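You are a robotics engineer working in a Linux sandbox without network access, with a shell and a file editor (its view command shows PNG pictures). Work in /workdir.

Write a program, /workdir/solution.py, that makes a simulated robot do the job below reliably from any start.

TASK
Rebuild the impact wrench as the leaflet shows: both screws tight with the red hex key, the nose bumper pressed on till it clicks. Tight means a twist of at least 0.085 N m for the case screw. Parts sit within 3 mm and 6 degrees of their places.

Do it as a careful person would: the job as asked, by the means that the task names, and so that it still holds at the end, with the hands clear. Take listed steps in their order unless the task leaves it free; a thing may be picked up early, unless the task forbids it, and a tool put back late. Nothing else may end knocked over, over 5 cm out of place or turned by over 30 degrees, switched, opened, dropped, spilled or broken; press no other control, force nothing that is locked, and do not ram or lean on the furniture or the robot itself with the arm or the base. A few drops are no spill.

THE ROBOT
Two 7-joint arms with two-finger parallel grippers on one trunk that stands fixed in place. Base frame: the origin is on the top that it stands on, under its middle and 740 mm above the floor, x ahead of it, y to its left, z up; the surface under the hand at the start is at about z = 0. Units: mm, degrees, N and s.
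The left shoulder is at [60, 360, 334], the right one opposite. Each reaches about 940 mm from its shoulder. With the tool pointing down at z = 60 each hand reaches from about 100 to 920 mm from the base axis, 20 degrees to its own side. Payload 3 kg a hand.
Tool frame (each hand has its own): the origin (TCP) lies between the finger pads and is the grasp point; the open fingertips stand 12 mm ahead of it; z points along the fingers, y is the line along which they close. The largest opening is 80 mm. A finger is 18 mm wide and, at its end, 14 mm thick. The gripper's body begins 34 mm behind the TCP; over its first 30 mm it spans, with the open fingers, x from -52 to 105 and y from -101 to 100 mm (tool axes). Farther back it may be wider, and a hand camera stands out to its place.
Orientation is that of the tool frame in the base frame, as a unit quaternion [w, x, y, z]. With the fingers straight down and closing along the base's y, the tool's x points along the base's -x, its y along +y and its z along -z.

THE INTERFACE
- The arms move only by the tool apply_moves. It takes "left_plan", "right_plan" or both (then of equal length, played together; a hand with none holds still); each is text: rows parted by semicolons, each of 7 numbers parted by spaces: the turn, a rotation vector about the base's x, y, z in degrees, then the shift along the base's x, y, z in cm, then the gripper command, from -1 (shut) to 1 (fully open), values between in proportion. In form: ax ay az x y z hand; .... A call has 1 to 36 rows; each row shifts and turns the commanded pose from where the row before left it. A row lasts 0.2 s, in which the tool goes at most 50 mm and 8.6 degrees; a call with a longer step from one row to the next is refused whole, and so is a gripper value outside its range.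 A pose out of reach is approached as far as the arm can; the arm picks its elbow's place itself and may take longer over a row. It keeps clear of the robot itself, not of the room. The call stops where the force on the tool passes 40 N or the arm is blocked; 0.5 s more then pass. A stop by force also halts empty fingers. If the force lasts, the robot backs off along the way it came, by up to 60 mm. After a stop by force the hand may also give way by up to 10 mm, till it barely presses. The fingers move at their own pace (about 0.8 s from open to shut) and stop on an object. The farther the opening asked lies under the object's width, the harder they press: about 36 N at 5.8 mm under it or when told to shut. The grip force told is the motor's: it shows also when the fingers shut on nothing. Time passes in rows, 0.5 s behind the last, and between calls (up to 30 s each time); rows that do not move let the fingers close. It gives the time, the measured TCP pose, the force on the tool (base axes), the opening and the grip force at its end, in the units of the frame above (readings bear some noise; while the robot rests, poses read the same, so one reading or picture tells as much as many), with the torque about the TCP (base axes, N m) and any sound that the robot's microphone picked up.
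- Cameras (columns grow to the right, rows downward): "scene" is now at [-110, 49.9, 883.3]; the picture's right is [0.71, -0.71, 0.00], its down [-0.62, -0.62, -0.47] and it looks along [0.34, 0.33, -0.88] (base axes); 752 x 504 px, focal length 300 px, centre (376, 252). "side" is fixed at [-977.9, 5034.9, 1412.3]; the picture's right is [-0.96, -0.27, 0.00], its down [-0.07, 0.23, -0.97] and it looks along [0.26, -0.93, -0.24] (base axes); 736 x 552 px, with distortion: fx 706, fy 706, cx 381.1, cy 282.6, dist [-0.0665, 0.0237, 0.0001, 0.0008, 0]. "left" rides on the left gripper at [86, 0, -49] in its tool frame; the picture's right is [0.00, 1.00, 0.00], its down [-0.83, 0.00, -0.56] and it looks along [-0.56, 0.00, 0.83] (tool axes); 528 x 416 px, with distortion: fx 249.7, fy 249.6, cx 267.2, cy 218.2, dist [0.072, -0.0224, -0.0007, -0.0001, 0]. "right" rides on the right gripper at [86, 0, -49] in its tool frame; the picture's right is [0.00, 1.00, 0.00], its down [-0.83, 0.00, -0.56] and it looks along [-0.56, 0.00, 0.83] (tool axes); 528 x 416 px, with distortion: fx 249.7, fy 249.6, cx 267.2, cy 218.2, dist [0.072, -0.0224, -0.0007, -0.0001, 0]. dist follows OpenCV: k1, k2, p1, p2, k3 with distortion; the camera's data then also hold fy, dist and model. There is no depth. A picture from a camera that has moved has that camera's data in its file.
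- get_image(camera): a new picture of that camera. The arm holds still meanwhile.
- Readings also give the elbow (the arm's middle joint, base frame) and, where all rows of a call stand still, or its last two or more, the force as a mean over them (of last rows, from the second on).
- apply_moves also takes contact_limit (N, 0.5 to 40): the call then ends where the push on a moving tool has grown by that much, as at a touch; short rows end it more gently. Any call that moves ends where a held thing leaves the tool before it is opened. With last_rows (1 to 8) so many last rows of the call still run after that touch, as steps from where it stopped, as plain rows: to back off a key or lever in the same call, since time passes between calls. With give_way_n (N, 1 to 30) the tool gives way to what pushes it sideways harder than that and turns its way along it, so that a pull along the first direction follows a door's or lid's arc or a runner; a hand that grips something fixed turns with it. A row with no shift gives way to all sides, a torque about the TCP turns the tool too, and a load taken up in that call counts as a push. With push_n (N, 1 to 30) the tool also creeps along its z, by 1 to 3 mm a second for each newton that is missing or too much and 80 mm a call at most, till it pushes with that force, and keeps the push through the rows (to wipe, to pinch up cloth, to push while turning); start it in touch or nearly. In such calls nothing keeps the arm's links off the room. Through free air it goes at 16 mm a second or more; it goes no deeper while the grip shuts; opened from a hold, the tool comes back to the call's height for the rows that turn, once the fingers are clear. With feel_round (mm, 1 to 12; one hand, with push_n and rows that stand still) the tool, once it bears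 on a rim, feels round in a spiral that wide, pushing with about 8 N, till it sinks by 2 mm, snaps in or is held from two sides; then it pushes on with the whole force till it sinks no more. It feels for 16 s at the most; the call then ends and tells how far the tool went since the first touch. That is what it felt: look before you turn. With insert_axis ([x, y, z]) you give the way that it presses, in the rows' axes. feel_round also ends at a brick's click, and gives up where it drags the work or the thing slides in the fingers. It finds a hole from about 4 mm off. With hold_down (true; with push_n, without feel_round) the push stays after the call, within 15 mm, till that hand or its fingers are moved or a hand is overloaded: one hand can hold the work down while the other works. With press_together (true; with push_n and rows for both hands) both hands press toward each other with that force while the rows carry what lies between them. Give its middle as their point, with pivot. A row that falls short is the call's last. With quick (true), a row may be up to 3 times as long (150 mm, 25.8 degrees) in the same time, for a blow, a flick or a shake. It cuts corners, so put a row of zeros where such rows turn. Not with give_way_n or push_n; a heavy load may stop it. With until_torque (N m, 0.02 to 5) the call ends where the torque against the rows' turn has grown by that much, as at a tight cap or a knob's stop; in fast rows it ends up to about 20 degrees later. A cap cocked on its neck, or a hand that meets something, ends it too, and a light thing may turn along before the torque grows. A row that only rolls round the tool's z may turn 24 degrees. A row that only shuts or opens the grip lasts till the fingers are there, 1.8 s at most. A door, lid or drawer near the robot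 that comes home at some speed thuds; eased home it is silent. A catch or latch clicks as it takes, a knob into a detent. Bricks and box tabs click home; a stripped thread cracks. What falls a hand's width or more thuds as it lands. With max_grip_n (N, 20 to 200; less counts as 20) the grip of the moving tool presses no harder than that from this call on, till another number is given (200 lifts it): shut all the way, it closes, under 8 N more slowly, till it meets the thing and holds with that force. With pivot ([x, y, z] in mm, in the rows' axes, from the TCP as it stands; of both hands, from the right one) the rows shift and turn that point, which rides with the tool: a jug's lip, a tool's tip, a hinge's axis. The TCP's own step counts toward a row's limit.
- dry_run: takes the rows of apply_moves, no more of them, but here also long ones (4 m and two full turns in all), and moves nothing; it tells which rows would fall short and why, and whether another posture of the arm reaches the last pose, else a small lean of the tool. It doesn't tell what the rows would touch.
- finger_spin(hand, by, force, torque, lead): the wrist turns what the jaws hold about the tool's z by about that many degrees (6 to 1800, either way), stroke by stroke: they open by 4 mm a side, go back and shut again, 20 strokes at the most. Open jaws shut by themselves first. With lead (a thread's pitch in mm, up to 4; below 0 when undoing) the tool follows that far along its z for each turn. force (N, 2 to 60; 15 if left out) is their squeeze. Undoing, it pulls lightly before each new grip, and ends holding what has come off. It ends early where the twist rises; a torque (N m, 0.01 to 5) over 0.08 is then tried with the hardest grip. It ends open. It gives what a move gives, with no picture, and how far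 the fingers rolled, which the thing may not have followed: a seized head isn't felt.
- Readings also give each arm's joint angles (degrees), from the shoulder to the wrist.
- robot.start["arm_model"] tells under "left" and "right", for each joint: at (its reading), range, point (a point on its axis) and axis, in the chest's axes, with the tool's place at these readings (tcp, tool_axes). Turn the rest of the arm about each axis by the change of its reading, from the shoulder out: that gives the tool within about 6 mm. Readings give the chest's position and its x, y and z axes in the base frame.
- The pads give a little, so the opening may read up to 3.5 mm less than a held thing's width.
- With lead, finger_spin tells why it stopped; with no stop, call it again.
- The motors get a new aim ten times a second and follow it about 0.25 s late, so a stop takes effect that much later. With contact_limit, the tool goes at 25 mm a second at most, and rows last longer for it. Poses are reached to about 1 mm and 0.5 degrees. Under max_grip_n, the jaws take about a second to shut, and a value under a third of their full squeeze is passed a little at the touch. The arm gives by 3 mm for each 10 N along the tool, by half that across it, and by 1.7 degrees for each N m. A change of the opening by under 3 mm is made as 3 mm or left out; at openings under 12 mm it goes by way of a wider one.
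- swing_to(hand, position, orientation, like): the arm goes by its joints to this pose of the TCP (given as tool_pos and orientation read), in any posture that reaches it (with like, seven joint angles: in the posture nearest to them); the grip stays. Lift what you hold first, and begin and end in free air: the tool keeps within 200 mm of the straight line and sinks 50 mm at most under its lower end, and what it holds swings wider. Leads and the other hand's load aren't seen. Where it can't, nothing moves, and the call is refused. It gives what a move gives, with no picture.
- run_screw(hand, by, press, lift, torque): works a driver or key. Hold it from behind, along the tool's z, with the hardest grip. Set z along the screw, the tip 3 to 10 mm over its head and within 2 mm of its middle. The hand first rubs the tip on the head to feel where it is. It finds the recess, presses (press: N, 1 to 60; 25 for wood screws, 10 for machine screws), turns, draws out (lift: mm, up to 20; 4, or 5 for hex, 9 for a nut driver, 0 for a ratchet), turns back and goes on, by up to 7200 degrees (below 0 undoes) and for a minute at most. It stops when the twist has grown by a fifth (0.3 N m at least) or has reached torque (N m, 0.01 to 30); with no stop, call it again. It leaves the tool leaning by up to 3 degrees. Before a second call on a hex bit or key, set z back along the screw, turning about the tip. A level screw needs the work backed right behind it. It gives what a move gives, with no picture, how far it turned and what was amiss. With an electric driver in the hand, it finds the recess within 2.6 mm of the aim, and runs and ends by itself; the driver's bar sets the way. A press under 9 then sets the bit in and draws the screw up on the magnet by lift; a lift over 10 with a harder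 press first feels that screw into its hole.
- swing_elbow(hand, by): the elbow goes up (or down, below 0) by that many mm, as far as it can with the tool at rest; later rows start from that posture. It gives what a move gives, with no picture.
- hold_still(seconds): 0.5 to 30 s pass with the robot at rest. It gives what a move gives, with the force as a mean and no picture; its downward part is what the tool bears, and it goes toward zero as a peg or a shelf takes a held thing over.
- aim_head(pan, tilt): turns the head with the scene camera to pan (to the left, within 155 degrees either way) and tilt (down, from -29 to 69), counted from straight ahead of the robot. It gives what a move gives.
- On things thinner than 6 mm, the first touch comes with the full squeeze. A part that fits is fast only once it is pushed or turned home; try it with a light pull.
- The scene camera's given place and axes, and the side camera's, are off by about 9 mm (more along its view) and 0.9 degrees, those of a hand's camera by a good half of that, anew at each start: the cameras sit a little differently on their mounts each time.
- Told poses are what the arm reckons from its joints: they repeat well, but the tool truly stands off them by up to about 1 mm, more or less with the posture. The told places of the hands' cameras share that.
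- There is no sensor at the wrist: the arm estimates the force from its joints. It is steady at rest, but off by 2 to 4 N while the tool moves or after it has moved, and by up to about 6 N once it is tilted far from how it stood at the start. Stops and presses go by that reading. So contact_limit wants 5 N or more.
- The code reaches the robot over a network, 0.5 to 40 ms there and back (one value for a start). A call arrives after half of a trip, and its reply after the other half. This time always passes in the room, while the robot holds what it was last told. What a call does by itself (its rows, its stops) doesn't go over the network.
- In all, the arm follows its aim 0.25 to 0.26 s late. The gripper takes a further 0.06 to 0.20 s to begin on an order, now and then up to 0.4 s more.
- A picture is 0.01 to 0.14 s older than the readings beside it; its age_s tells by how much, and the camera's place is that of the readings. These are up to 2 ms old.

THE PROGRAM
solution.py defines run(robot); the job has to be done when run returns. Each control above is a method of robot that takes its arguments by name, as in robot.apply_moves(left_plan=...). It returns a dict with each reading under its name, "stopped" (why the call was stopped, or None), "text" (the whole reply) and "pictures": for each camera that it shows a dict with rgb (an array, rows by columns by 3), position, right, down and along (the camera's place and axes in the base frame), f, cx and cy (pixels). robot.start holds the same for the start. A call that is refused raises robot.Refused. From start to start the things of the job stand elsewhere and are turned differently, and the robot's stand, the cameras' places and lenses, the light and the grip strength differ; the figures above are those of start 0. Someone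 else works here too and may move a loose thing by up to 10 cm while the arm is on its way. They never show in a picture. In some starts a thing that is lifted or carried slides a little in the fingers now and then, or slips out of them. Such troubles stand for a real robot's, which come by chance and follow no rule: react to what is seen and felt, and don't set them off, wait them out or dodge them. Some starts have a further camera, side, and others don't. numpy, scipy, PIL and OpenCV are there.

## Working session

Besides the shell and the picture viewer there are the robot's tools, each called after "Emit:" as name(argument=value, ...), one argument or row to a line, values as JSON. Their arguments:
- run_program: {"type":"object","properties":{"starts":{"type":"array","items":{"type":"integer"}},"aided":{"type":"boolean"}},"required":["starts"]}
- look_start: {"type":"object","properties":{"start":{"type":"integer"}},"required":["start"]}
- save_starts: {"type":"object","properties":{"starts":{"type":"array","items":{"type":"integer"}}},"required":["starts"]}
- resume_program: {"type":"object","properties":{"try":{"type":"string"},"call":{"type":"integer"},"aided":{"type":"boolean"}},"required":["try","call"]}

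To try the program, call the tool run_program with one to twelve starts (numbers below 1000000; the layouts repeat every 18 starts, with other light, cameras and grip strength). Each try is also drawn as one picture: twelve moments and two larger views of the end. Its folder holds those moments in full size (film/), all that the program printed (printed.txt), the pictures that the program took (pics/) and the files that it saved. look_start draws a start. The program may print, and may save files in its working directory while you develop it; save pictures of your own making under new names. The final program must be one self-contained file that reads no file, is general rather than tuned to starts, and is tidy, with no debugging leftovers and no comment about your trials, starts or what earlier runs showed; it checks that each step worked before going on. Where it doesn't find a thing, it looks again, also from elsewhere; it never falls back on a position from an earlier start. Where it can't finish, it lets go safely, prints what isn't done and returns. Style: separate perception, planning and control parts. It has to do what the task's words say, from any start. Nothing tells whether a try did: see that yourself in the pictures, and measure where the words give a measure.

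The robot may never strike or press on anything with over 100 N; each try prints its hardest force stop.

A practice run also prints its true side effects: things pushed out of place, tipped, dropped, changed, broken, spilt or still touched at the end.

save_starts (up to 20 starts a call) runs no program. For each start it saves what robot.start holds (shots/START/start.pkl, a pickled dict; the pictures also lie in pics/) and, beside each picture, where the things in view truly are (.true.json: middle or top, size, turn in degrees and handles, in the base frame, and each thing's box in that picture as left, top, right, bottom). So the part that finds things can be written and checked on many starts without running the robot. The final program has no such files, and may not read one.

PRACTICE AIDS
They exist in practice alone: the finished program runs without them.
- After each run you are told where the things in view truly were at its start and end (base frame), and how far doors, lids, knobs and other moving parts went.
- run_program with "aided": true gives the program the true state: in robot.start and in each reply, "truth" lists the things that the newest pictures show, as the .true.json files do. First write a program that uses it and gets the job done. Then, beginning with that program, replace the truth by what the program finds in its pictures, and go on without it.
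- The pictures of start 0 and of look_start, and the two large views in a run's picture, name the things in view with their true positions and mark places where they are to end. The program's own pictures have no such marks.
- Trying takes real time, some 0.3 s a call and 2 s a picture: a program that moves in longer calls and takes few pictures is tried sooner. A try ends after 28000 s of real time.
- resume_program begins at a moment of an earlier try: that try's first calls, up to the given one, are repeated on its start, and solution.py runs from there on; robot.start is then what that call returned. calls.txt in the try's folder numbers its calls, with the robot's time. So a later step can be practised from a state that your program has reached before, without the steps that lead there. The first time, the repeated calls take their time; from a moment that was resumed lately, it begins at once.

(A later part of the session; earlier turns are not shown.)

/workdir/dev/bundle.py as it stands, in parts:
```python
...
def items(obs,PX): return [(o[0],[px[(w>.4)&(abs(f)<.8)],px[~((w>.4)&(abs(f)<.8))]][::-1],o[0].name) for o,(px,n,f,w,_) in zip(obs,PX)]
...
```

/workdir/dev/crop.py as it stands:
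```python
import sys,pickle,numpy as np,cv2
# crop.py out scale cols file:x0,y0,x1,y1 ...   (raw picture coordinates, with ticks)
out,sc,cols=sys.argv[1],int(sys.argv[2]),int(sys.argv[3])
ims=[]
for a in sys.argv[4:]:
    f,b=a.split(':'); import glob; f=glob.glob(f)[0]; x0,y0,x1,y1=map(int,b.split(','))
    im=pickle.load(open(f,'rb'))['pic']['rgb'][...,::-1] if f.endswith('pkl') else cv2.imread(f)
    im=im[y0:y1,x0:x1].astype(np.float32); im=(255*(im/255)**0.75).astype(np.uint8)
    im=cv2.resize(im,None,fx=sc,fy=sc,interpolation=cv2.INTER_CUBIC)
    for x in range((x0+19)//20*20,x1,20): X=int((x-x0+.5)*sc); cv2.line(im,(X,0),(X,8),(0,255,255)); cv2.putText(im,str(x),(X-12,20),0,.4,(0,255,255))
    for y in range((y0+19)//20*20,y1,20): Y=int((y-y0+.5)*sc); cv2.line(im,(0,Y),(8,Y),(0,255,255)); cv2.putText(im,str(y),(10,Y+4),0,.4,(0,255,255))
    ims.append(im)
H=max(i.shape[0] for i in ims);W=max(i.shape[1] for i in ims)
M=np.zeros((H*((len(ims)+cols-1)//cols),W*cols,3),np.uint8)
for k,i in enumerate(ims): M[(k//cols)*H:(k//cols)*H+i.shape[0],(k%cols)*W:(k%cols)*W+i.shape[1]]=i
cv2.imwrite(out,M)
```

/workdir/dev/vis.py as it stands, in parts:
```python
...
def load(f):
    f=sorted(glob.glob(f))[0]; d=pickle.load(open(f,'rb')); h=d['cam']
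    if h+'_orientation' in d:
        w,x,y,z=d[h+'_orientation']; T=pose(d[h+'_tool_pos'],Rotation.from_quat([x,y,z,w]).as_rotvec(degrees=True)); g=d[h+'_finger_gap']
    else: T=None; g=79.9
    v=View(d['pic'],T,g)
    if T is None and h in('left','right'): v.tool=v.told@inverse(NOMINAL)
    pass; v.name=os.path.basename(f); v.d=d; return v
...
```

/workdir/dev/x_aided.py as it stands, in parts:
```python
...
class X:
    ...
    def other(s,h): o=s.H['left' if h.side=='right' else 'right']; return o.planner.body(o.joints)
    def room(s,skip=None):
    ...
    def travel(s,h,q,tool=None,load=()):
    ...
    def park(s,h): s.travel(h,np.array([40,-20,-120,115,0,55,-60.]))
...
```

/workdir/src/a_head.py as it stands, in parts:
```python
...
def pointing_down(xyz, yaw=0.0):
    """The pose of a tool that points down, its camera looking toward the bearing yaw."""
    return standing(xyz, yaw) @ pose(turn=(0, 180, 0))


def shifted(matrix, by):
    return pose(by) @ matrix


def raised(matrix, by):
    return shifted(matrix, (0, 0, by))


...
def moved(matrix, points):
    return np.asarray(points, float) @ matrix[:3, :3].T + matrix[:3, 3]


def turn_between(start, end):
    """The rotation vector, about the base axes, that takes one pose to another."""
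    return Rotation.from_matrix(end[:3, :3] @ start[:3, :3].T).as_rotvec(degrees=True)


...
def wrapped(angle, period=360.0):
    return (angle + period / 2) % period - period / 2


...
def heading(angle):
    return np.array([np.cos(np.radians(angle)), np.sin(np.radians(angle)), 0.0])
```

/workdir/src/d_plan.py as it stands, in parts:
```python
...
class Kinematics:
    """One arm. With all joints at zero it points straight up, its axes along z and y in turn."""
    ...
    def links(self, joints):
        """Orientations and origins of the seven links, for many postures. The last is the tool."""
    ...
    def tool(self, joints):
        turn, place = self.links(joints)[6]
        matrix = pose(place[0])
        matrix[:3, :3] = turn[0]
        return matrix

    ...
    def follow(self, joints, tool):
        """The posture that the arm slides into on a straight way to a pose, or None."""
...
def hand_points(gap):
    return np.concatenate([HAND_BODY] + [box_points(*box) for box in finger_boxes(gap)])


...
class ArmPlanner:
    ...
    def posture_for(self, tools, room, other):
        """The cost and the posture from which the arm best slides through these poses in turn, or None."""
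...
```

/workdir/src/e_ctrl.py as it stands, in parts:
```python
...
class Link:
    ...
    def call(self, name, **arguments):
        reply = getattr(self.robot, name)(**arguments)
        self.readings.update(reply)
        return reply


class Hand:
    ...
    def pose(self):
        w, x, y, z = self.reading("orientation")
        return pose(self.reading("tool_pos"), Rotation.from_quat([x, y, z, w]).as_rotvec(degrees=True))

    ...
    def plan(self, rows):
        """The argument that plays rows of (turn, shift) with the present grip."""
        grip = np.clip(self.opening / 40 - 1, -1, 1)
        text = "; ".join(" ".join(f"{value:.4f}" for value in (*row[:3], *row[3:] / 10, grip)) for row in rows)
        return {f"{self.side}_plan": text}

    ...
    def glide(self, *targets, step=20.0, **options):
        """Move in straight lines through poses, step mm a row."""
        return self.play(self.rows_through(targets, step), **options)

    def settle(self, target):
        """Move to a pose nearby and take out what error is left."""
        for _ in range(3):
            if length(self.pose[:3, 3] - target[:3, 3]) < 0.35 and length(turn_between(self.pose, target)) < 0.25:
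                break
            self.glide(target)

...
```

Emit:
run_program(
  starts=[2],
  aided=true,
)

```text
start 2: the program ran to its end; ended at 14 s after 33 calls; force stops 0; side effects: none; picture: runs/011_start2/film.png
truly, at the start (base frame, mm): planet gear middle [488.0, 207.0, 5.0], turned 170.0 degrees; planet gear middle [204.0, -68.0, 5.0], turned -76.0 degrees; planet gear middle [524.0, 251.0, 5.0], turned -5.0 degrees; ring gear spindle middle [336.0, 144.0, 34.0], turned -145.0 degrees; spring seat middle [157.0, 127.0, 6.0], turned 157.0 degrees; hammer spring middle [102.0, 217.0, 11.0], turned -16.0 degrees; striking hammer middle [296.0, 279.0, 13.0], turned 177.0 degrees; square drive anvil middle [506.0, 84.0, 25.0], turned 147.0 degrees; thrust washer middle [290.0, -125.0, 14.0], turned -90.0 degrees; hammer case middle [379.0, -139.0, 46.0], turned -172.0 degrees; case screw middle [225.0, -185.0, 40.0], turned -90.0 degrees; case screw middle [225.0, -235.0, 40.0], turned -90.0 degrees; nose bumper middle [349.0, -284.0, 6.0], turned -13.0 degrees; leaflet middle [648.0, -86.0, 133.0], turned -91.0 degrees; red hex key middle [225.0, -310.0, 62.0], turned 0.0 degrees
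truly, at the end (base frame, mm): planet gear middle [488.0, 207.0, 5.0], turned 170.0 degrees; planet gear middle [204.0, -68.0, 5.0], turned -76.0 degrees; planet gear middle [524.0, 251.0, 5.0], turned -5.0 degrees; ring gear spindle middle [336.0, 144.0, 34.0], turned -145.0 degrees; spring seat middle [157.0, 127.0, 6.0], turned 157.0 degrees; hammer spring middle [102.0, 217.0, 11.0], turned -16.0 degrees; striking hammer middle [296.0, 279.0, 13.0], turned 177.0 degrees; square drive anvil middle [506.0, 84.0, 25.0], turned 147.0 degrees; thrust washer middle [290.0, -125.0, 14.0], turned -90.0 degrees; hammer case middle [379.0, -139.0, 46.0], turned -172.0 degrees; case screw middle [225.0, -185.0, 40.0], turned -90.0 degrees; case screw middle [225.0, -235.0, 40.0], turned -90.0 degrees; nose bumper middle [349.0, -284.0, 6.0], turned -13.0 degrees; cross plate middle [235.0, 1144.0, 29.0], turned -90.0 degrees; cross plate middle [235.0, 1188.0, 29.0], turned -90.0 degrees; cross plate middle [235.0, 1232.0, 29.0], turned -90.0 degrees
 from here)
(158, 281, 48) 120 [ 72.2  41.5   9.5 103.2 -10.7  36.2 -32. ] 23.97606406609485 right hand would fall short: row 2 (row 2: the arm would meet the robot's body; short by 68.0 mm and 0.0 degrees; no clear posture reaches the last pose from here)
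(158, 281, 48) 160 [ 68.3  42.   13.6 103.1 -15.3  36.7 -69.1] 23.51435034409144 right hand would fall short: row 2 (row 2: the arm would meet the other arm; short by 172.0 mm and 0.0 degrees; no clear posture reaches the last pose from here)
(83, 73, 20) 80 [ 79.5  23.4   5.  147.  -11.7   9.9  15.7] -21.09005310593188 every row is in reach
(83, 73, 20) 120 [ 76.6  23.6   7.1 146.8 -16.1  10.2 -21. ] -14.702308234757908 right hand would fall short: row 2 (row 2: the arm would meet the robot's body; short by 89.0 mm and 0.0 degrees; no clear posture reaches the last pose from here; it does with the tool turned by [-29.0, 8.0, 0.0] degrees about the base axes)
(83, 73, 20) 160 [ 73.7  23.8   9.1 146.5 -20.3  10.6 -57.9] -33.01485346261393 every row is in reach
(60, 40, 20) 80 [ 82.3  21.    4.5 152.8 -14.4   6.5  20.8] -9.664395658482505 right hand would fall short: row 2 (row 2: the arm would meet the robot's body; short by 43.0 mm and 0.0 degrees; no clear posture reaches the last pose from here)
(60, 40, 20) 120 [ 79.9  21.1   5.9 152.6 -18.5   6.8 -16.1] -29.45646547876511 right hand would fall short: row 1, 2 (row 1: the arm would meet the robot's body; short by 20.0 mm and 0.0 degrees; no clear posture reaches the last pose from here)
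(60, 40, 20) 160 [ 77.6  21.3   7.4 152.3 -22.4   7.1 -53.2] -23.676363569763538 right hand would fall short: row 2 (row 2: the arm would meet the robot's body; short by 47.0 mm and 0.0 degrees; no clear posture reaches the last pose from here)
(130, 290, 48) 80 [ 78.4  41.8   5.8 102.   -6.5  36.5   7.9] -17.718306489476475 right hand would fall short: row 1, 2 (row 1: the arm would meet the other arm; short by 57.0 mm and 9.0 degrees; no clear posture reaches the last pose from here)
(130, 290, 48) 120 [ 74.4  42.2  10.  101.8 -11.2  36.9 -29.1] -4.10124454646062 right hand would fall short: row 1, 2 (row 1: the arm would meet the other arm; short by 23.0 mm and 0.0 degrees; no clear posture reaches the last pose from here)
(130, 290, 48) 160 [ 70.5  42.8  14.2 101.6 -15.9  37.5 -66.3] -1.1627733319736109 right hand would fall short: row 1, 2 (row 1: the arm would meet the other arm; short by 23.0 mm and 4.0 degrees; no clear posture reaches the last pose from here)
```

```bash
cd /workdir && cut -c1-700 runs/011_start2/printed.txt
```

```text
[  1.6 -12.3   1.3 141.4   0.4  50.9   2.7] [ 13.5  -2.2   4.5 116.8   0.2  65.5  17.9] [ 574.5 -191.6  361. ]
[  37.   -21.7 -116.6  115.2   -2.6   54.8  -58.1] [  37.4  -22.  -116.9  114.8   -2.6   55.3  -58.1] [ 164.7 -936.8  270.9]
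[ 54.6   1.    8.  130.4  -0.4  48.6 -57. ]
(200, 150, 90) 80 [ 67.   21.2   7.2 131.5  -5.6  27.6  -1.4] 77.89823012192495 every row is in reach
(200, 150, 90) 120 [ 63.7  21.4  10.2 131.4  -8.   27.8 -39.7] 77.90975996778437 every row is in reach
(200, 150, 90) 160 [ 60.5  21.6  13.2 131.3 -10.3  28.  -78. ] 78.00006418537878 every row is in reach
(160, 180, 90) 80 [ 70.8  23.6   8.2 127.2  -6.7  29.5   4.2] 77.98839670985288 every row is in reach
(160, 180, 90) 120 [ 67.4  23.9  11.4 127.1  -9.3  29.7 -34. ] 77.98182390850918 every row is in reach
(160, 180, 90) 160 [ 64.1  24.2  14.6 127.1 -11.9  30.  -72.2] 77.98876419990222 every row is in reach
(130, 200, 90) 80 [ 73.6  25.5   8.9 124.   -7.4  31.    8. ] 57.96697274919404 every row is in reach
(130, 200, 90) 120 [ 70.2  25.8  12.2 123.9 -10.2  31.2 -30. ] 57.98793549421225 every row is in reach
(130, 200, 90) 160 [ 66.7  26.2  15.5 123.8 -13.   31.5 -68.1] 52.203402252944215 every row is in reach
(102, 217, 90) 80 [ 76.1  27.3   9.4 120.9  -8.1  32.4  11.4] 26.080844661359478 right hand would fall short: row 1, 2 (row 1: the arm would meet the other arm; short by 23.0 mm and 4.0 degrees; no clear posture reaches the last pose from here; it does with the tool turned by [12.0, 9.0, 0.0] degrees about the base axes)
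(102, 217, 90) 120 [ 72.6  27.6  12.9 120.8 -11.   32.7 -26.6] 26.060090885848922 right hand would fall short: row 2 (row 2: the arm would meet the robot's body; short by 17.0 mm and 0.0 degrees; no clear posture reaches the last pose from here; it does with the tool turned by [13.0, 8.0, 0.0] degrees about the base axes)
(102, 217, 90) 160 [ 69.2  28.1  16.2 120.7 -14.   33.  -64.6] 20.155879506738685 right hand would fall short: row 2 (row 2: the arm would meet the other arm; short by 159.0 mm and 0.0 degrees; no clear posture reaches the last pose from here; it does with the tool turned by [28.0, -10.0, 0.0] degrees about the base axes)
(102, 217, 20) 80 [ 79.8  36.4   5.5 118.7  -7.7  25.2  11.1] 7.92459367311141 right hand would fall short: row 1, 2 (row 1: the arm would meet the other arm; short by 23.0 mm and 4.0 degrees; no clear posture reaches the last pose from here; it does with the tool turned by [12.0, 9.0, 0.0] degrees about the base axes)
(102, 217, 20) 120 [ 75.7  36.8   9.2 118.5 -12.8  25.7 -25.4] 7.995211182621432 right hand would fall short: row 2 (row 2: the arm would meet the robot's body; short by 88.0 mm and 0.0 degrees; no clear posture reaches the last pose from here; it does with the tool turned by [13.0, 8.0, 0.0] degrees about the base axes)
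(102, 217, 20) 160 [ 71.7  37.3  12.9 118.2 -17.8  26.2 -62. ] 7.924892047754426 right hand would fall short: row 2 (row 2: the arm would meet the other arm; short by 229.0 mm and 0.0 degrees; no clear posture reaches the last pose from here; it does with the tool turned by [27.0, 13.0, 0.0] degrees about the base axes)
(207, 336, 20) 80 [75.2 53.7  3.5 84.  -4.2 42.5  0.4] -7.294177928537479 right hand would fall short: row 1, 2 (row 1: the arm would meet the other arm; short by 36.0 mm and 6.0 degrees; no clear posture reaches the last pose from here)
(207, 336, 20) 120 [ 71.4  54.1   8.1  83.8  -9.7  42.8 -36.7] 7.999997404200229 right hand would fall short: row 2 (row 2: the arm would meet the robot's body; short by 121.0 mm and 0.0 degrees; no clear posture reaches the last pose from here; it does with the tool turned by [8.0, 29.0, 0.0] degrees about the base axes)
(207, 336, 20) 160 [ 67.8  54.6  12.6  83.7 -15.   43.4 -73.8] 7.953728348350893 right hand would fall short: row 2 (row 2: the arm would meet the robot's body; short by 88.0 mm and 0.0 degrees; no clear posture reaches the last pose from here; it does with the tool turned by [-6.0, 14.0, 0.0] degrees about the base axes)
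(158, 281, 48) 80 [ 76.2  41.1   5.3 103.4  -6.   35.8   5.1] -7.0478727826938865 right hand would fall short: row 1, 2 (row 1: the arm would meet the other arm; short by 33.0 mm and 6.0 degrees; no clear posture reaches the last pose from here)
(158, 281, 48) 120 [ 72.2  41.5   9.5 103.2 -10.7  36.2 -32. ] 23.97606406609485 right hand would fall short: row 2 (row 2: the arm would meet the robot's body; short by 68.0 mm and 0.0 degrees; no clear posture reaches the last pose from here)
(158, 281, 48) 160 [ 68.3  42.   13.6 103.1 -15.3  36.7 -69.1] 23.51435034409144 right hand would fall short: row 2 (row 2: the arm would meet the other arm; short by 172.0 mm and 0.0 degrees; no clear posture reaches the last pose from here)
(83, 73, 20) 80 [ 79.5  23.4   5.  147.  -11.7   9.9  15.7] -21.09005310593188 every row is in reach
(83, 73, 20) 120 [ 76.6  23.6   7.1 146.8 -16.1  10.2 -21. ] -14.702308234757908 right hand would fall short: row 2 (row 2: the arm would meet the robot's body; short by 89.0 mm and 0.0 degrees; no clear posture reaches the last pose from here; it does with the tool turned by [-29.0, 8.0, 0.0] degrees about the base axes)
(83, 73, 20) 160 [ 73.7  23.8   9.1 146.5 -20.3  10.6 -57.9] -33.01485346261393 every row is in reach
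(60, 40, 20) 80 [ 82.3  21.    4.5 152.8 -14.4   6.5  20.8] -9.664395658482505 right hand would fall short: row 2 (row 2: the arm would meet the robot's body; short by 43.0 mm and 0.0 degrees; no clear posture reaches the last pose from here)
(60, 40, 20) 120 [ 79.9  21.1   5.9 152.6 -18.5   6.8 -16.1] -29.45646547876511 right hand would fall short: row 1, 2 (row 1: the arm would meet the robot's body; short by 20.0 mm and 0.0 degrees; no clear posture reaches the last pose from here)
(60, 40, 20) 160 [ 77.6  21.3   7.4 152.3 -22.4   7.1 -53.2] -23.676363569763538 right hand would fall short: row 2 (row 2: the arm would meet the robot's body; short by 47.0 mm and 0.0 degrees; no clear posture reaches the last pose from here)
(130, 290, 48) 80 [ 78.4  41.8   5.8 102.   -6.5  36.5   7.9] -17.718306489476475 right hand would fall short: row 1, 2 (row 1: the arm would meet the other arm; short by 57.0 mm and 9.0 degrees; no clear posture reaches the last pose from here)
(130, 290, 48) 120 [ 74.4  42.2  10.  101.8 -11.2  36.9 -29.1] -4.10124454646062 right hand would fall short: row 1, 2 (row 1: the arm would meet the other arm; short by 23.0 mm and 0.0 degrees; no clear posture reaches the last pose from here)
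(130, 290, 48) 160 [ 70.5  42.8  14.2 101.6 -15.9  37.5 -66.3] -1.1627733319736109 right hand would fall short: row 1, 2 (row 1: the arm would meet the other arm; short by 23.0 mm and 4.0 degrees; no clear posture reaches the last pose from here)
```

```bash
cd /workdir && cat > dev/e8.py <<'EOF'
import re
def dry(h,T):
    rows=[];s=h.pose
    for t in T: rows.append(np.r_[turn_between(s,t),t[:3,3]-s[:3,3]]); s=t
    return h.link.call('dry_run',**h.plan(rows))['text'].replace('\n',' | ')
def run(robot):
    x=X(robot); L,R=x.H['left'],x.H['right']
    for h in x.H.values(): x.park(h)
    T=pointing_down((300,100,250),120); r=R.planner.posture_for([T,T],x.room(),x.other(R)); x.travel(R,r[1],T); print(R.joints)
    out=[]
    for c,bs in (((60,360),(-10,-45,-80,-100)),((0,0),(0,-40,50))):
      for b in bs:
        for z in (15,50,90,130,180,260):
          for rel in (0,45,90,180):
            yaw=b+180+rel
            if wrapped(yaw-120)>130 or wrapped(yaw-120)<-170: continue
            P=[pointing_down(np.array([*c,z])+heading(b)*r,yaw) for r in np.linspace(255,85,35)]
            t=dry(R,[raised(P[0],250-z)]+P); m=re.search(r'\(row (\d+): ([^;]*);',t)
            k=int(m.group(1)) if m else 37
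            q=R.kinematics.follow(R.joints,raised(P[0],250-z))
            for p in (P[0],P[max(0,min(k-2,34))]):
                if q is not None: q=R.kinematics.follow(q,p)
            out.append((c,b,z,rel,k,m.group(2) if m else '',q))
            print(c,b,z,rel,'r',255-5*(k-2),m.group(2)[-14:] if m else '',q)
    pickle.dump((out,L.joints),open('probe.pkl','wb'))
EOF
cat src/a_head.py src/d_plan.py src/e_ctrl.py dev/x_aided.py dev/e8.py > solution.py
```

```text
(no output)
```

Emit:
run_program(
  starts=[2],
  aided=true,
)

```text
start 2: the program ran to its end; ended at 17 s after 141 calls; force stops 0; side effects: none; picture: runs/012_start2/film.png
truly, at the start (base frame, mm): planet gear middle [488.0, 207.0, 5.0], turned 170.0 degrees; planet gear middle [204.0, -68.0, 5.0], turned -76.0 degrees; planet gear middle [524.0, 251.0, 5.0], turned -5.0 degrees; ring gear spindle middle [336.0, 144.0, 34.0], turned -145.0 degrees; spring seat middle [157.0, 127.0, 6.0], turned 157.0 degrees; hammer spring middle [102.0, 217.0, 11.0], turned -16.0 degrees; striking hammer middle [296.0, 279.0, 13.0], turned 177.0 degrees; square drive anvil middle [506.0, 84.0, 25.0], turned 147.0 degrees; thrust washer middle [290.0, -125.0, 14.0], turned -90.0 degrees; hammer case middle [379.0, -139.0, 46.0], turned -172.0 degrees; case screw middle [225.0, -185.0, 40.0], turned -90.0 degrees; case screw middle [225.0, -235.0, 40.0], turned -90.0 degrees; nose bumper middle [349.0, -284.0, 6.0], turned -13.0 degrees; leaflet middle [648.0, -86.0, 133.0], turned -91.0 degrees; red hex key middle [225.0, -310.0, 62.0], turned 0.0 degrees
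truly, at the end (base frame, mm): planet gear middle [488.0, 207.0, 5.0], turned 170.0 degrees; planet gear middle [204.0, -68.0, 5.0], turned -76.0 degrees; planet gear middle [524.0, 251.0, 5.0], turned -5.0 degrees; ring gear spindle middle [336.0, 144.0, 34.0], turned -145.0 degrees; spring seat middle [157.0, 127.0, 6.0], turned 157.0 degrees; hammer spring middle [102.0, 217.0, 11.0], turned -16.0 degrees; striking hammer middle [296.0, 279.0, 13.0], turned 177.0 degrees; square drive anvil middle [506.0, 84.0, 25.0], turned 147.0 degrees; thrust washer middle [290.0, -125.0, 14.0], turned -90.0 degrees; hammer case middle [379.0, -139.0, 46.0], turned -172.0 degrees; case screw middle [225.0, -185.0, 40.0], turned -90.0 degrees; case screw middle [225.0, -235.0, 40.0], turned -90.0 degrees; nose bumper middle [349.0, -284.0, 6.0], turned -13.0 degrees; cross plate middle [235.0, 1144.0, 29.0], turned -90.0 degrees; cross plate middle [235.0, 1188.0, 29.0], turned -90.0 degrees; cross plate middle [235.0, 1232.0, 29.0], turned -90.0 degrees
) 0 180 180 r 90 e robot's body [ 60.2 -17.9  27.9 162.1  14.6  34.7  74.8]
(0, 0) 0 260 0 r 80  [  70.   -28.7   16.7  157.7   10.3   50.4 -101.9]
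(0, 0) 0 260 45 r 80  [  72.5  -28.4   14.1  157.8    8.6   50.2 -145.6]
(0, 0) 0 260 180 r 80  [ 60.6 -30.5  26.4 157.4  16.7  51.6  73.1]
(0, 0) -40 15 0 r 255  the shoulder) None
(0, 0) -40 15 45 r 255 e robot's body None
(0, 0) -40 15 90 r 255 e robot's body None
(0, 0) -40 15 180 r 255  the shoulder) None
(0, 0) -40 50 0 r 255  the shoulder) None
(0, 0) -40 50 45 r 255  the shoulder) None
(0, 0) -40 50 90 r 255 e robot's body None
(0, 0) -40 50 180 r 255  the shoulder) None
(0, 0) -40 90 0 r 255  the shoulder) None
(0, 0) -40 90 45 r 255  the shoulder) None
(0, 0) -40 90 90 r 255 e robot's body None
(0, 0) -40 90 180 r 255  the shoulder) None
(0, 0) -40 130 0 r 255  the shoulder) None
(0, 0) -40 130 45 r 255  the shoulder) None
(0, 0) -40 130 90 r 255 e robot's body None
(0, 0) -40 130 180 r 255  the shoulder) None
(0, 0) -40 180 0 r 255  the shoulder) None
(0, 0) -40 180 45 r 255 e robot's body None
(0, 0) -40 180 90 r 255 e robot's body None
(0, 0) -40 180 180 r 255  the shoulder) None
(0, 0) -40 260 0 r 80  None
(0, 0) -40 260 45 r 80  None
(0, 0) -40 260 90 r 80  None
(0, 0) -40 260 180 r 90 e robot's body None
(0, 0) 50 15 0 r 255 e robot's body [  66.5   36.4   11.4  121.   -16.7   24.1 -138.9]
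(0, 0) 50 15 90 r 255 e robot's body None
(0, 0) 50 15 180 r 255 e robot's body [ 70.3  36.    8.  121.2 -11.8  23.5  37.7]
(0, 0) 50 50 0 r 255 e robot's body [  65.1   31.6   13.2  122.5  -15.1   27.4 -140.2]
(0, 0) 50 50 90 r 255 e robot's body None
(0, 0) 50 50 180 r 255 e robot's body [ 69.3  31.1   9.3 122.7 -10.6  26.9  36.8]
(0, 0) 50 90 0 r 255 e robot's body [  63.6   26.2   15.2  123.7  -12.8   31.5 -141.8]
(0, 0) 50 90 90 r 255 e robot's body None
(0, 0) 50 90 180 r 255 e robot's body [ 68.2  25.7  10.7 123.8  -9.   31.2  35.6]
(0, 0) 50 130 0 r 80  [  66.3    2.6   24.   151.8   -2.4   25.9 -137.5]
(0, 0) 50 130 90 r 150 e robot's body None
(0, 0) 50 130 180 r 110 e robot's body [ 71.3   5.1  16.8 148.2  -3.2  27.   40.9]
(0, 0) 50 180 0 r 80  [  66.3   -6.1   25.   151.     4.5   34.6 -142.6]
(0, 0) 50 180 90 r 140 e robot's body None
(0, 0) 50 180 180 r 95 e robot's body [ 71.5  -4.6  18.6 149.6   2.6  34.8  38. ]
(0, 0) 50 260 0 r 80  [  66.8  -16.8   24.   147.     9.    48.8 -146.1]
(0, 0) 50 260 90 r 200  the shoulder) None
(0, 0) 50 260 180 r 80  [ 72.2 -16.3  18.6 147.    6.8  48.6  35.5]
```

```bash
cd /workdir && python3 - <<'EOF'
import pickle,collections
o,_=pickle.load(open('runs/012_start2/probe.pkl','rb'))
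D=collections.defaultdict(list)
for c,b,z,rel,k,w,q in o: D[c,b,rel].append('%d%s'%(255-5*(k-2),{'ody':'B','arm':'A','':' '}.get(w[-3:],'?'+w)))
for k,v in D.items(): print(k,v)
EOF
```

```text
((60, 360), -10, 0) ['150B', '150B', '150B', '130A', '140A', '140A']
((60, 360), -10, 45) ['165B', '165B', '160B', '155A', '180A', '185A']
((60, 360), -10, 180) ['205B', '205B', '200B', '175A', '170A', '190A']
((60, 360), -45, 0) ['150B', '150B', '150B', '115A', '115A', '115A']
((60, 360), -45, 45) ['170B', '170B', '165B', '140B', '140A', '145A']
((60, 360), -45, 90) ['200B', '200B', '200B', '165A', '150A', '165A']
((60, 360), -45, 180) ['210B', '210B', '200B', '170A', '150A', '175A']
((60, 360), -80, 0) ['150B', '150B', '150B', '140A', '145A', '155A']
((60, 360), -80, 45) ['175B', '170B', '165B', '145A', '145A', '155A']
((60, 360), -80, 90) ['200B', '200B', '200B', '165A', '180A', '200A']
((60, 360), -100, 0) ['260B', '260B', '260B', '260B', '260B', '260B']
((60, 360), -100, 45) ['255B', '170B', '165A', '170A', '170A', '180A']
((60, 360), -100, 90) ['255B', '255B', '255B', '255B', '255B', '230A']
((0, 0), 0, 0) ['80 ', '80 ', '80 ', '80 ', '80 ', '80 ']
((0, 0), 0, 45) ['90B', '80 ', '80 ', '80 ', '80 ', '80 ']
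((0, 0), 0, 180) ['135B', '120B', '110B', '100B', '90B', '80 ']
((0, 0), -40, 0) ['255?joint 2, 4 at its end (1 is at the shoulder)', '255?joint 2, 4 at its end (1 is at the shoulder)', '255?joint 2, 4 at its end (1 is at the shoulder)', '255?joint 2, 4 at its end (1 is at the shoulder)', '255?joint 2, 4 at its end (1 is at the shoulder)', '80 ']
((0, 0), -40, 45) ['255B', '255?joint 2, 4 at its end (1 is at the shoulder)', '255?joint 2, 4 at its end (1 is at the shoulder)', '255?joint 2, 4 at its end (1 is at the shoulder)', '255B', '80 ']
((0, 0), -40, 90) ['255B', '255B', '255B', '255B', '255B', '80 ']
((0, 0), -40, 180) ['255?joint 2, 4 at its end (1 is at the shoulder)', '255?joint 2, 4 at its end (1 is at the shoulder)', '255?joint 2, 4 at its end (1 is at the shoulder)', '255?joint 2, 4 at its end (1 is at the shoulder)', '255?joint 2, 4 at its end (1 is at the shoulder)', '90B']
((0, 0), 50, 0) ['255B', '255B', '255B', '80 ', '80 ', '80 ']
((0, 0), 50, 90) ['255B', '255B', '255B', '150B', '140B', '200?joint 1, 7 at its end (1 is at the shoulder)']
((0, 0), 50, 180) ['255B', '255B', '255B', '110B', '95B', '80 ']
```

```bash
cd /workdir && cat > dev/e9.py <<'EOF'
import re
def dry(h,T):
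    rows=[];s=h.pose
    for t in T: rows.append(np.r_[turn_between(s,t),t[:3,3]-s[:3,3]]); s=t
    return h.link.call('dry_run',**h.plan(rows))['text'].replace('\n',' | ')
def run(robot):
    x=X(robot); L,R=x.H['left'],x.H['right']
    for h in x.H.values(): x.park(h)
    T=pointing_down((300,100,250),120); r=R.planner.posture_for([T,T],x.room(),x.other(R)); x.travel(R,r[1],T)
    c=(60,360); b=-55
    for lean in (0,-10,-20,-30,-40,-55):
        o=[]
        for z in (15,50,100,110,120,130):
          for rel in (0,20):
            P=[pointing_down(np.array([*c,z])+heading(b)*r,b+180+rel)@pose(turn=(0,-lean,0)) for r in np.linspace(172,104,35)]
            t=dry(R,[shifted(P[0],heading(b)*50+(0,0,100))]+P); m=re.search(r'\(row (\d+): ([^;]*);',t)
            k=int(m.group(1)) if m else 37
            o.append('%d%s'%(172-2*(k-2),m.group(2)[-1] if m else ''))
        print(lean,P[0][:3,2],o)
    # touch the bench with the camera side, the block side and the fingertips
    for lean in (0,30,45,-45,-60):
        T=pointing_down((480,-330,110),-10)@pose(turn=(0,lean,0)); r=R.planner.posture_for([T,T],x.room(),x.other(R))
        if not r: print('none',lean); continue
        x.travel(R,r[1],T); R.settle(T)
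        low=moved(T,hand_points(80))[:,2].min()
        R.glide(raised(T,12-low)); r=R.glide(raised(T,-12-low),step=1,contact_limit=5)
        print(lean,'tool z',R.pose[:3,2],'touch at',R.pose[2,3],'model low',moved(R.pose,hand_points(80))[:,2].min(),bool(r['stopped'])); R.glide(T)
EOF
cat src/a_head.py src/d_plan.py src/e_ctrl.py dev/x_aided.py dev/e9.py > solution.py
```

```text
(no output)
```

Emit:
run_program(
  starts=[2],
  aided=true,
)

```text
start 2: the program ran to its end; ended at 72 s after 110 calls; force stops 0; side effects: none; picture: runs/013_start2/film.png
truly, at the start (base frame, mm): planet gear middle [488.0, 207.0, 5.0], turned 170.0 degrees; planet gear middle [204.0, -68.0, 5.0], turned -76.0 degrees; planet gear middle [524.0, 251.0, 5.0], turned -5.0 degrees; ring gear spindle middle [336.0, 144.0, 34.0], turned -145.0 degrees; spring seat middle [157.0, 127.0, 6.0], turned 157.0 degrees; hammer spring middle [102.0, 217.0, 11.0], turned -16.0 degrees; striking hammer middle [296.0, 279.0, 13.0], turned 177.0 degrees; square drive anvil middle [506.0, 84.0, 25.0], turned 147.0 degrees; thrust washer middle [290.0, -125.0, 14.0], turned -90.0 degrees; hammer case middle [379.0, -139.0, 46.0], turned -172.0 degrees; case screw middle [225.0, -185.0, 40.0], turned -90.0 degrees; case screw middle [225.0, -235.0, 40.0], turned -90.0 degrees; nose bumper middle [349.0, -284.0, 6.0], turned -13.0 degrees; leaflet middle [648.0, -86.0, 133.0], turned -91.0 degrees; red hex key middle [225.0, -310.0, 62.0], turned 0.0 degrees
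truly, at the end (base frame, mm): planet gear middle [488.0, 207.0, 5.0], turned 170.0 degrees; planet gear middle [204.0, -68.0, 5.0], turned -76.0 degrees; planet gear middle [524.0, 251.0, 5.0], turned -5.0 degrees; ring gear spindle middle [336.0, 144.0, 34.0], turned -145.0 degrees; spring seat middle [157.0, 127.0, 6.0], turned 157.0 degrees; hammer spring middle [102.0, 217.0, 11.0], turned -16.0 degrees; striking hammer middle [296.0, 279.0, 13.0], turned 177.0 degrees; square drive anvil middle [506.0, 84.0, 25.0], turned 147.0 degrees; thrust washer middle [290.0, -125.0, 14.0], turned -90.0 degrees; hammer case middle [379.0, -139.0, 46.0], turned -172.0 degrees; case screw middle [225.0, -185.0, 40.0], turned -90.0 degrees; case screw middle [225.0, -235.0, 40.0], turned -90.0 degrees; nose bumper middle [349.0, -283.0, 6.0], turned -13.0 degrees; red hex key middle [225.0, -310.0, 62.0], turned 0.0 degrees; leaflet middle [648.0, -86.0, 133.0], turned -91.0 degrees; cross plate middle [235.0, 1144.0, 29.0], turned -90.0 degrees
0 [-0.  0. -1.] ['152y', '154y', '152y', '154y', '152y', '154y', '116m', '124y', '116m', '118m', '116m', '118m']
-10 [ 0.1 -0.1 -1. ] ['170y', '172y', '166y', '168y', '162y', '164y', '160y', '162y', '152m', '154m', '152m', '154m']
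-20 [ 0.3 -0.2 -0.9] ['172y', '172y', '172m', '172m', '172m', '172m', '172m', '172m', '172m', '172m', '172m', '172m']
-30 [ 0.4 -0.3 -0.9] ['174m', '174m', '174m', '174m', '172m', '172m', '172m', '172m', '172m', '172m', '172m', '172m']
-40 [ 0.5 -0.4 -0.8] ['174m', '174m', '174m', '174m', '174m', '174m', '174m', '174m', '174m', '174m', '174m', '174m']
-55 [ 0.7 -0.5 -0.6] ['174m', '174m', '174m', '174m', '174m', '174m', '174m', '174m', '174m', '174m', '174m', '174m']
0 tool z [ 0.  0. -1.] touch at 12.0 model low -0.10915519024876019 True
30 tool z [-0.5  0.1 -0.9] touch at 14.8 model low -0.2995303923805839 True
45 tool z [-0.7  0.1 -0.7] touch at 14.7 model low -0.2515975236035324 True
-45 tool z [ 0.7 -0.1 -0.7] touch at 41.2 model low -9.661651402558604 True
-60 tool z [ 0.9 -0.2 -0.5] touch at 62.3 model low -12.747020176068247 False
```

```bash
cd /workdir && sed -i 's/for lean in (0,-10,-20,-30,-40,-55)/for lean in (10,20,30,40)/; s/for lean in (0,30,45,-45,-60)/for lean in (-30,-38)/; s/for z in (15,50,100,110,120,130)/for z in (15,50,80,100,120)/' dev/e9.py && cat src/a_head.py src/d_plan.py src/e_ctrl.py dev/x_aided.py dev/e9.py > solution.py
```

```text
(no output)
```

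Emit:
run_program(
  starts=[2],
  aided=true,
)

```text
start 2: the program ran to its end; ended at 51 s after 59 calls; force stops 0; side effects: none; picture: runs/014_start2/film.png
truly, at the start (base frame, mm): planet gear middle [488.0, 207.0, 5.0], turned 170.0 degrees; planet gear middle [204.0, -68.0, 5.0], turned -76.0 degrees; planet gear middle [524.0, 251.0, 5.0], turned -5.0 degrees; ring gear spindle middle [336.0, 144.0, 34.0], turned -145.0 degrees; spring seat middle [157.0, 127.0, 6.0], turned 157.0 degrees; hammer spring middle [102.0, 217.0, 11.0], turned -16.0 degrees; striking hammer middle [296.0, 279.0, 13.0], turned 177.0 degrees; square drive anvil middle [506.0, 84.0, 25.0], turned 147.0 degrees; thrust washer middle [290.0, -125.0, 14.0], turned -90.0 degrees; hammer case middle [379.0, -139.0, 46.0], turned -172.0 degrees; case screw middle [225.0, -185.0, 40.0], turned -90.0 degrees; case screw middle [225.0, -235.0, 40.0], turned -90.0 degrees; nose bumper middle [349.0, -284.0, 6.0], turned -13.0 degrees; leaflet middle [648.0, -86.0, 133.0], turned -91.0 degrees; red hex key middle [225.0, -310.0, 62.0], turned 0.0 degrees
truly, at the end (base frame, mm): planet gear middle [488.0, 207.0, 5.0], turned 170.0 degrees; planet gear middle [204.0, -68.0, 5.0], turned -76.0 degrees; planet gear middle [524.0, 251.0, 5.0], turned -5.0 degrees; ring gear spindle middle [336.0, 144.0, 34.0], turned -145.0 degrees; spring seat middle [157.0, 127.0, 6.0], turned 157.0 degrees; hammer spring middle [102.0, 217.0, 11.0], turned -16.0 degrees; striking hammer middle [296.0, 279.0, 13.0], turned 177.0 degrees; square drive anvil middle [506.0, 84.0, 25.0], turned 147.0 degrees; thrust washer middle [290.0, -125.0, 14.0], turned -90.0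 degrees; hammer case middle [379.0, -139.0, 46.0], turned -172.0 degrees; case screw middle [225.0, -185.0, 40.0], turned -90.0 degrees; case screw middle [225.0, -235.0, 40.0], turned -90.0 degrees; nose bumper middle [349.0, -283.0, 6.0], turned -13.0 degrees; red hex key middle [225.0, -310.0, 62.0], turned 0.0 degrees; leaflet middle [648.0, -86.0, 133.0], turned -91.0 degrees; cross plate middle [235.0, 1144.0, 29.0], turned -90.0 degrees
10 [-0.1  0.1 -1. ] ['142y', '146y', '142y', '146y', '142y', '146y', '128y', '132y', '106m', '116y']
20 [-0.3  0.2 -0.9] ['132y', '136y', '132y', '136y', '132y', '136y', '102', '118y', '102', '118y']
30 [-0.4  0.3 -0.9] ['120y', '124y', '120y', '124y', '122y', '124y', '104m', '120y', '104y', '120y']
40 [-0.5  0.4 -0.8] ['108y', '114y', '108y', '120y', '108y', '120y', '104y', '120y', '104y', '120y']
-30 tool z [ 0.5 -0.1 -0.9] touch at 32.7 model low 13.211747430983735 False
-38 tool z [ 0.6 -0.1 -0.8] touch at 26.8 model low -11.131806073521577 True
```

```bash
cd /workdir && cat > dev/t9.py <<'EOF'
import pickle,time
exec(open('/workdir/src/a_head.py').read()); exec(open('/workdir/src/d_plan.py').read())
np.set_printoptions(precision=0,suppress=True,linewidth=150)
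for s in range(18):
    d=pickle.load(open('/workdir/shots/%d/start.pkl'%s,'rb')); print(s,np.array(d['left_tool_pos']),np.array(d['right_tool_pos']),np.array(d['left_joint angles']),d['chest position'],d['head pan, tilt'])
K={h:Kinematics(d['arm_model'][h],d['chest position']) for h in ('left','right')}
for q in ([40,-20,-120,135,0,55,-60],[10,-20,-90,135,0,50,-60],[70,-20,-150,130,0,55,-60],[40,-15,-120,125,0,60,-60],[40,-15,-105,130,0,60,-60],[70,-15,-135,125,0,60,-60],[10,-15,-75,135,0,60,-60]):
    T=K['left'].tool(np.array(q,float)); print(q,T[:3,3],T[:3,2]*100,K['left'].links(np.array(q,float))[3][1])
EOF
python3 dev/t9.py; python3 dev/crop.py m1.png 7 2 'runs/007_start2/002*:100,290,200,400' 'runs/007_start2/002*:350,290,450,400' 'runs/007_start2/003*:190,270,340,400' 'runs/005_start2/018*:190,270,340,400'
```

```text
0 [400. 557. 381.] [484.  28. 313.] [-29. -29.  -1. 141.  -0.  69. -30.] [0.0, -0.0, 334.0] [44.9, 61.7]
1 [558.  51. 354.] [ 482. -350.  292.] [ 25.   6.   7. 108.  -1.  66.  32.] [0.0, -0.1, 333.9] [-7.0, 65.6]
2 [510. 337. 275.] [ 574. -192.  361.] [  2. -12.   1. 141.   0.  51.   3.] [0.1, -0.0, 334.0] [9.0, 64.3]
3 [509. 191. 289.] [ 501. -230.  288.] [ 10.  -9.  11. 135.   2.  53.  19.] [0.1, -0.0, 334.0] [3.1, 65.6]
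4 [550. 385. 273.] [ 578. -146.  321.] [ -2.  -6.  -1. 134.  -0.  51.  -3.] [0.1, -0.1, 334.1] [0.5, 65.0]
5 [597. -16. 349.] [ 451. -405.  327.] [31. 18.  4. 91. -2. 70. 36.] [0.1, 0.2, 334.0] [8.3, 68.8]
6 [667. 183. 376.] [ 564. -306.  362.] [12. 14.  5. 94. -1. 72. 17.] [-0.1, 0.1, 334.1] [-2.9, 60.9]
7 [636. 208. 349.] [ 485. -231.  320.] [ 10.   8.   5. 106.  -1.  66.  15.] [0.1, -0.1, 333.9] [-10.0, 68.1]
8 [611. 301. 347.] [ 514. -177.  373.] [  3.   0.   3. 116.   0.  64.   6.] [0.0, 0.0, 334.1] [6.7, 64.4]
9 [553.  81. 293.] [ 485. -364.  282.] [ 25.   6.   4. 118.  -0.  57.  30.] [-0.1, -0.1, 334.0] [-14.3, 68.4]
10 [608.  51. 326.] [ 536. -447.  369.] [ 26.  14.   4. 101.  -1.  65.  30.] [0.1, -0.1, 333.9] [-0.3, 63.6]
11 [410. 444. 374.] [547.  99. 357.] [-12. -36.  -1. 146.  -1.  69. -13.] [-0.1, -0.0, 334.0] [32.4, 65.8]
12 [539. 278. 330.] [ 622. -246.  293.] [  6. -10.   4. 130.   1.  60.   9.] [0.2, -0.0, 333.9] [16.6, 66.6]
13 [613.  16. 371.] [ 471. -492.  295.] [28. 17.  4. 90. -1. 73. 33.] [0.0, -0.1, 333.8] [-6.3, 62.7]
14 [450. 303. 365.] [ 607. -192.  314.] [  6. -29.   2. 142.   1.  66.   8.] [0.0, 0.1, 333.9] [17.1, 66.0]
15 [555.  71. 290.] [ 528. -367.  307.] [ 25.   7.   5. 116.  -1.  57.  31.] [-0.2, 0.2, 334.0] [-7.8, 65.2]
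16 [596. 158. 311.] [ 518. -314.  363.] [ 16.   5.   4. 115.  -0.  60.  21.] [-0.0, -0.0, 334.1] [-13.6, 64.6]
17 [535. 218. 364.] [ 509. -233.  278.] [ 10. -10.   6. 125.   1.  65.  16.] [-0.1, 0.0, 333.9] [-7.5, 64.5]
[40, -20, -120, 135, 0, 55, -60] [181. 782. 145.] [ 22. -38. -90.] [[ -7. 509. 617.]]
[10, -20, -90, 135, 0, 50, -60] [181. 828. 230.] [ 32. -14. -94.] [[-32. 460. 631.]]
[70, -20, -150, 130, 0, 55, -60] [165. 801. 109.] [ 10. -40. -91.] [[ 39. 539. 606.]]
[40, -15, -120, 125, 0, 60, -60] [166. 852. 219.] [ 18. -25. -95.] [[ 13. 493. 628.]]
[40, -15, -105, 130, 0, 60, -60] [283. 778. 218.] [ 12. -32. -94.] [[ 33. 487. 634.]]
[70, -15, -135, 125, 0, 60, -60] [286. 802. 191.] [  5. -32. -95.] [[ 67. 510. 624.]]
[10, -15, -75, 135, 0, 60, -60] [274. 758. 248.] [ 14. -28. -95.] [[ 14. 449. 645.]]
```

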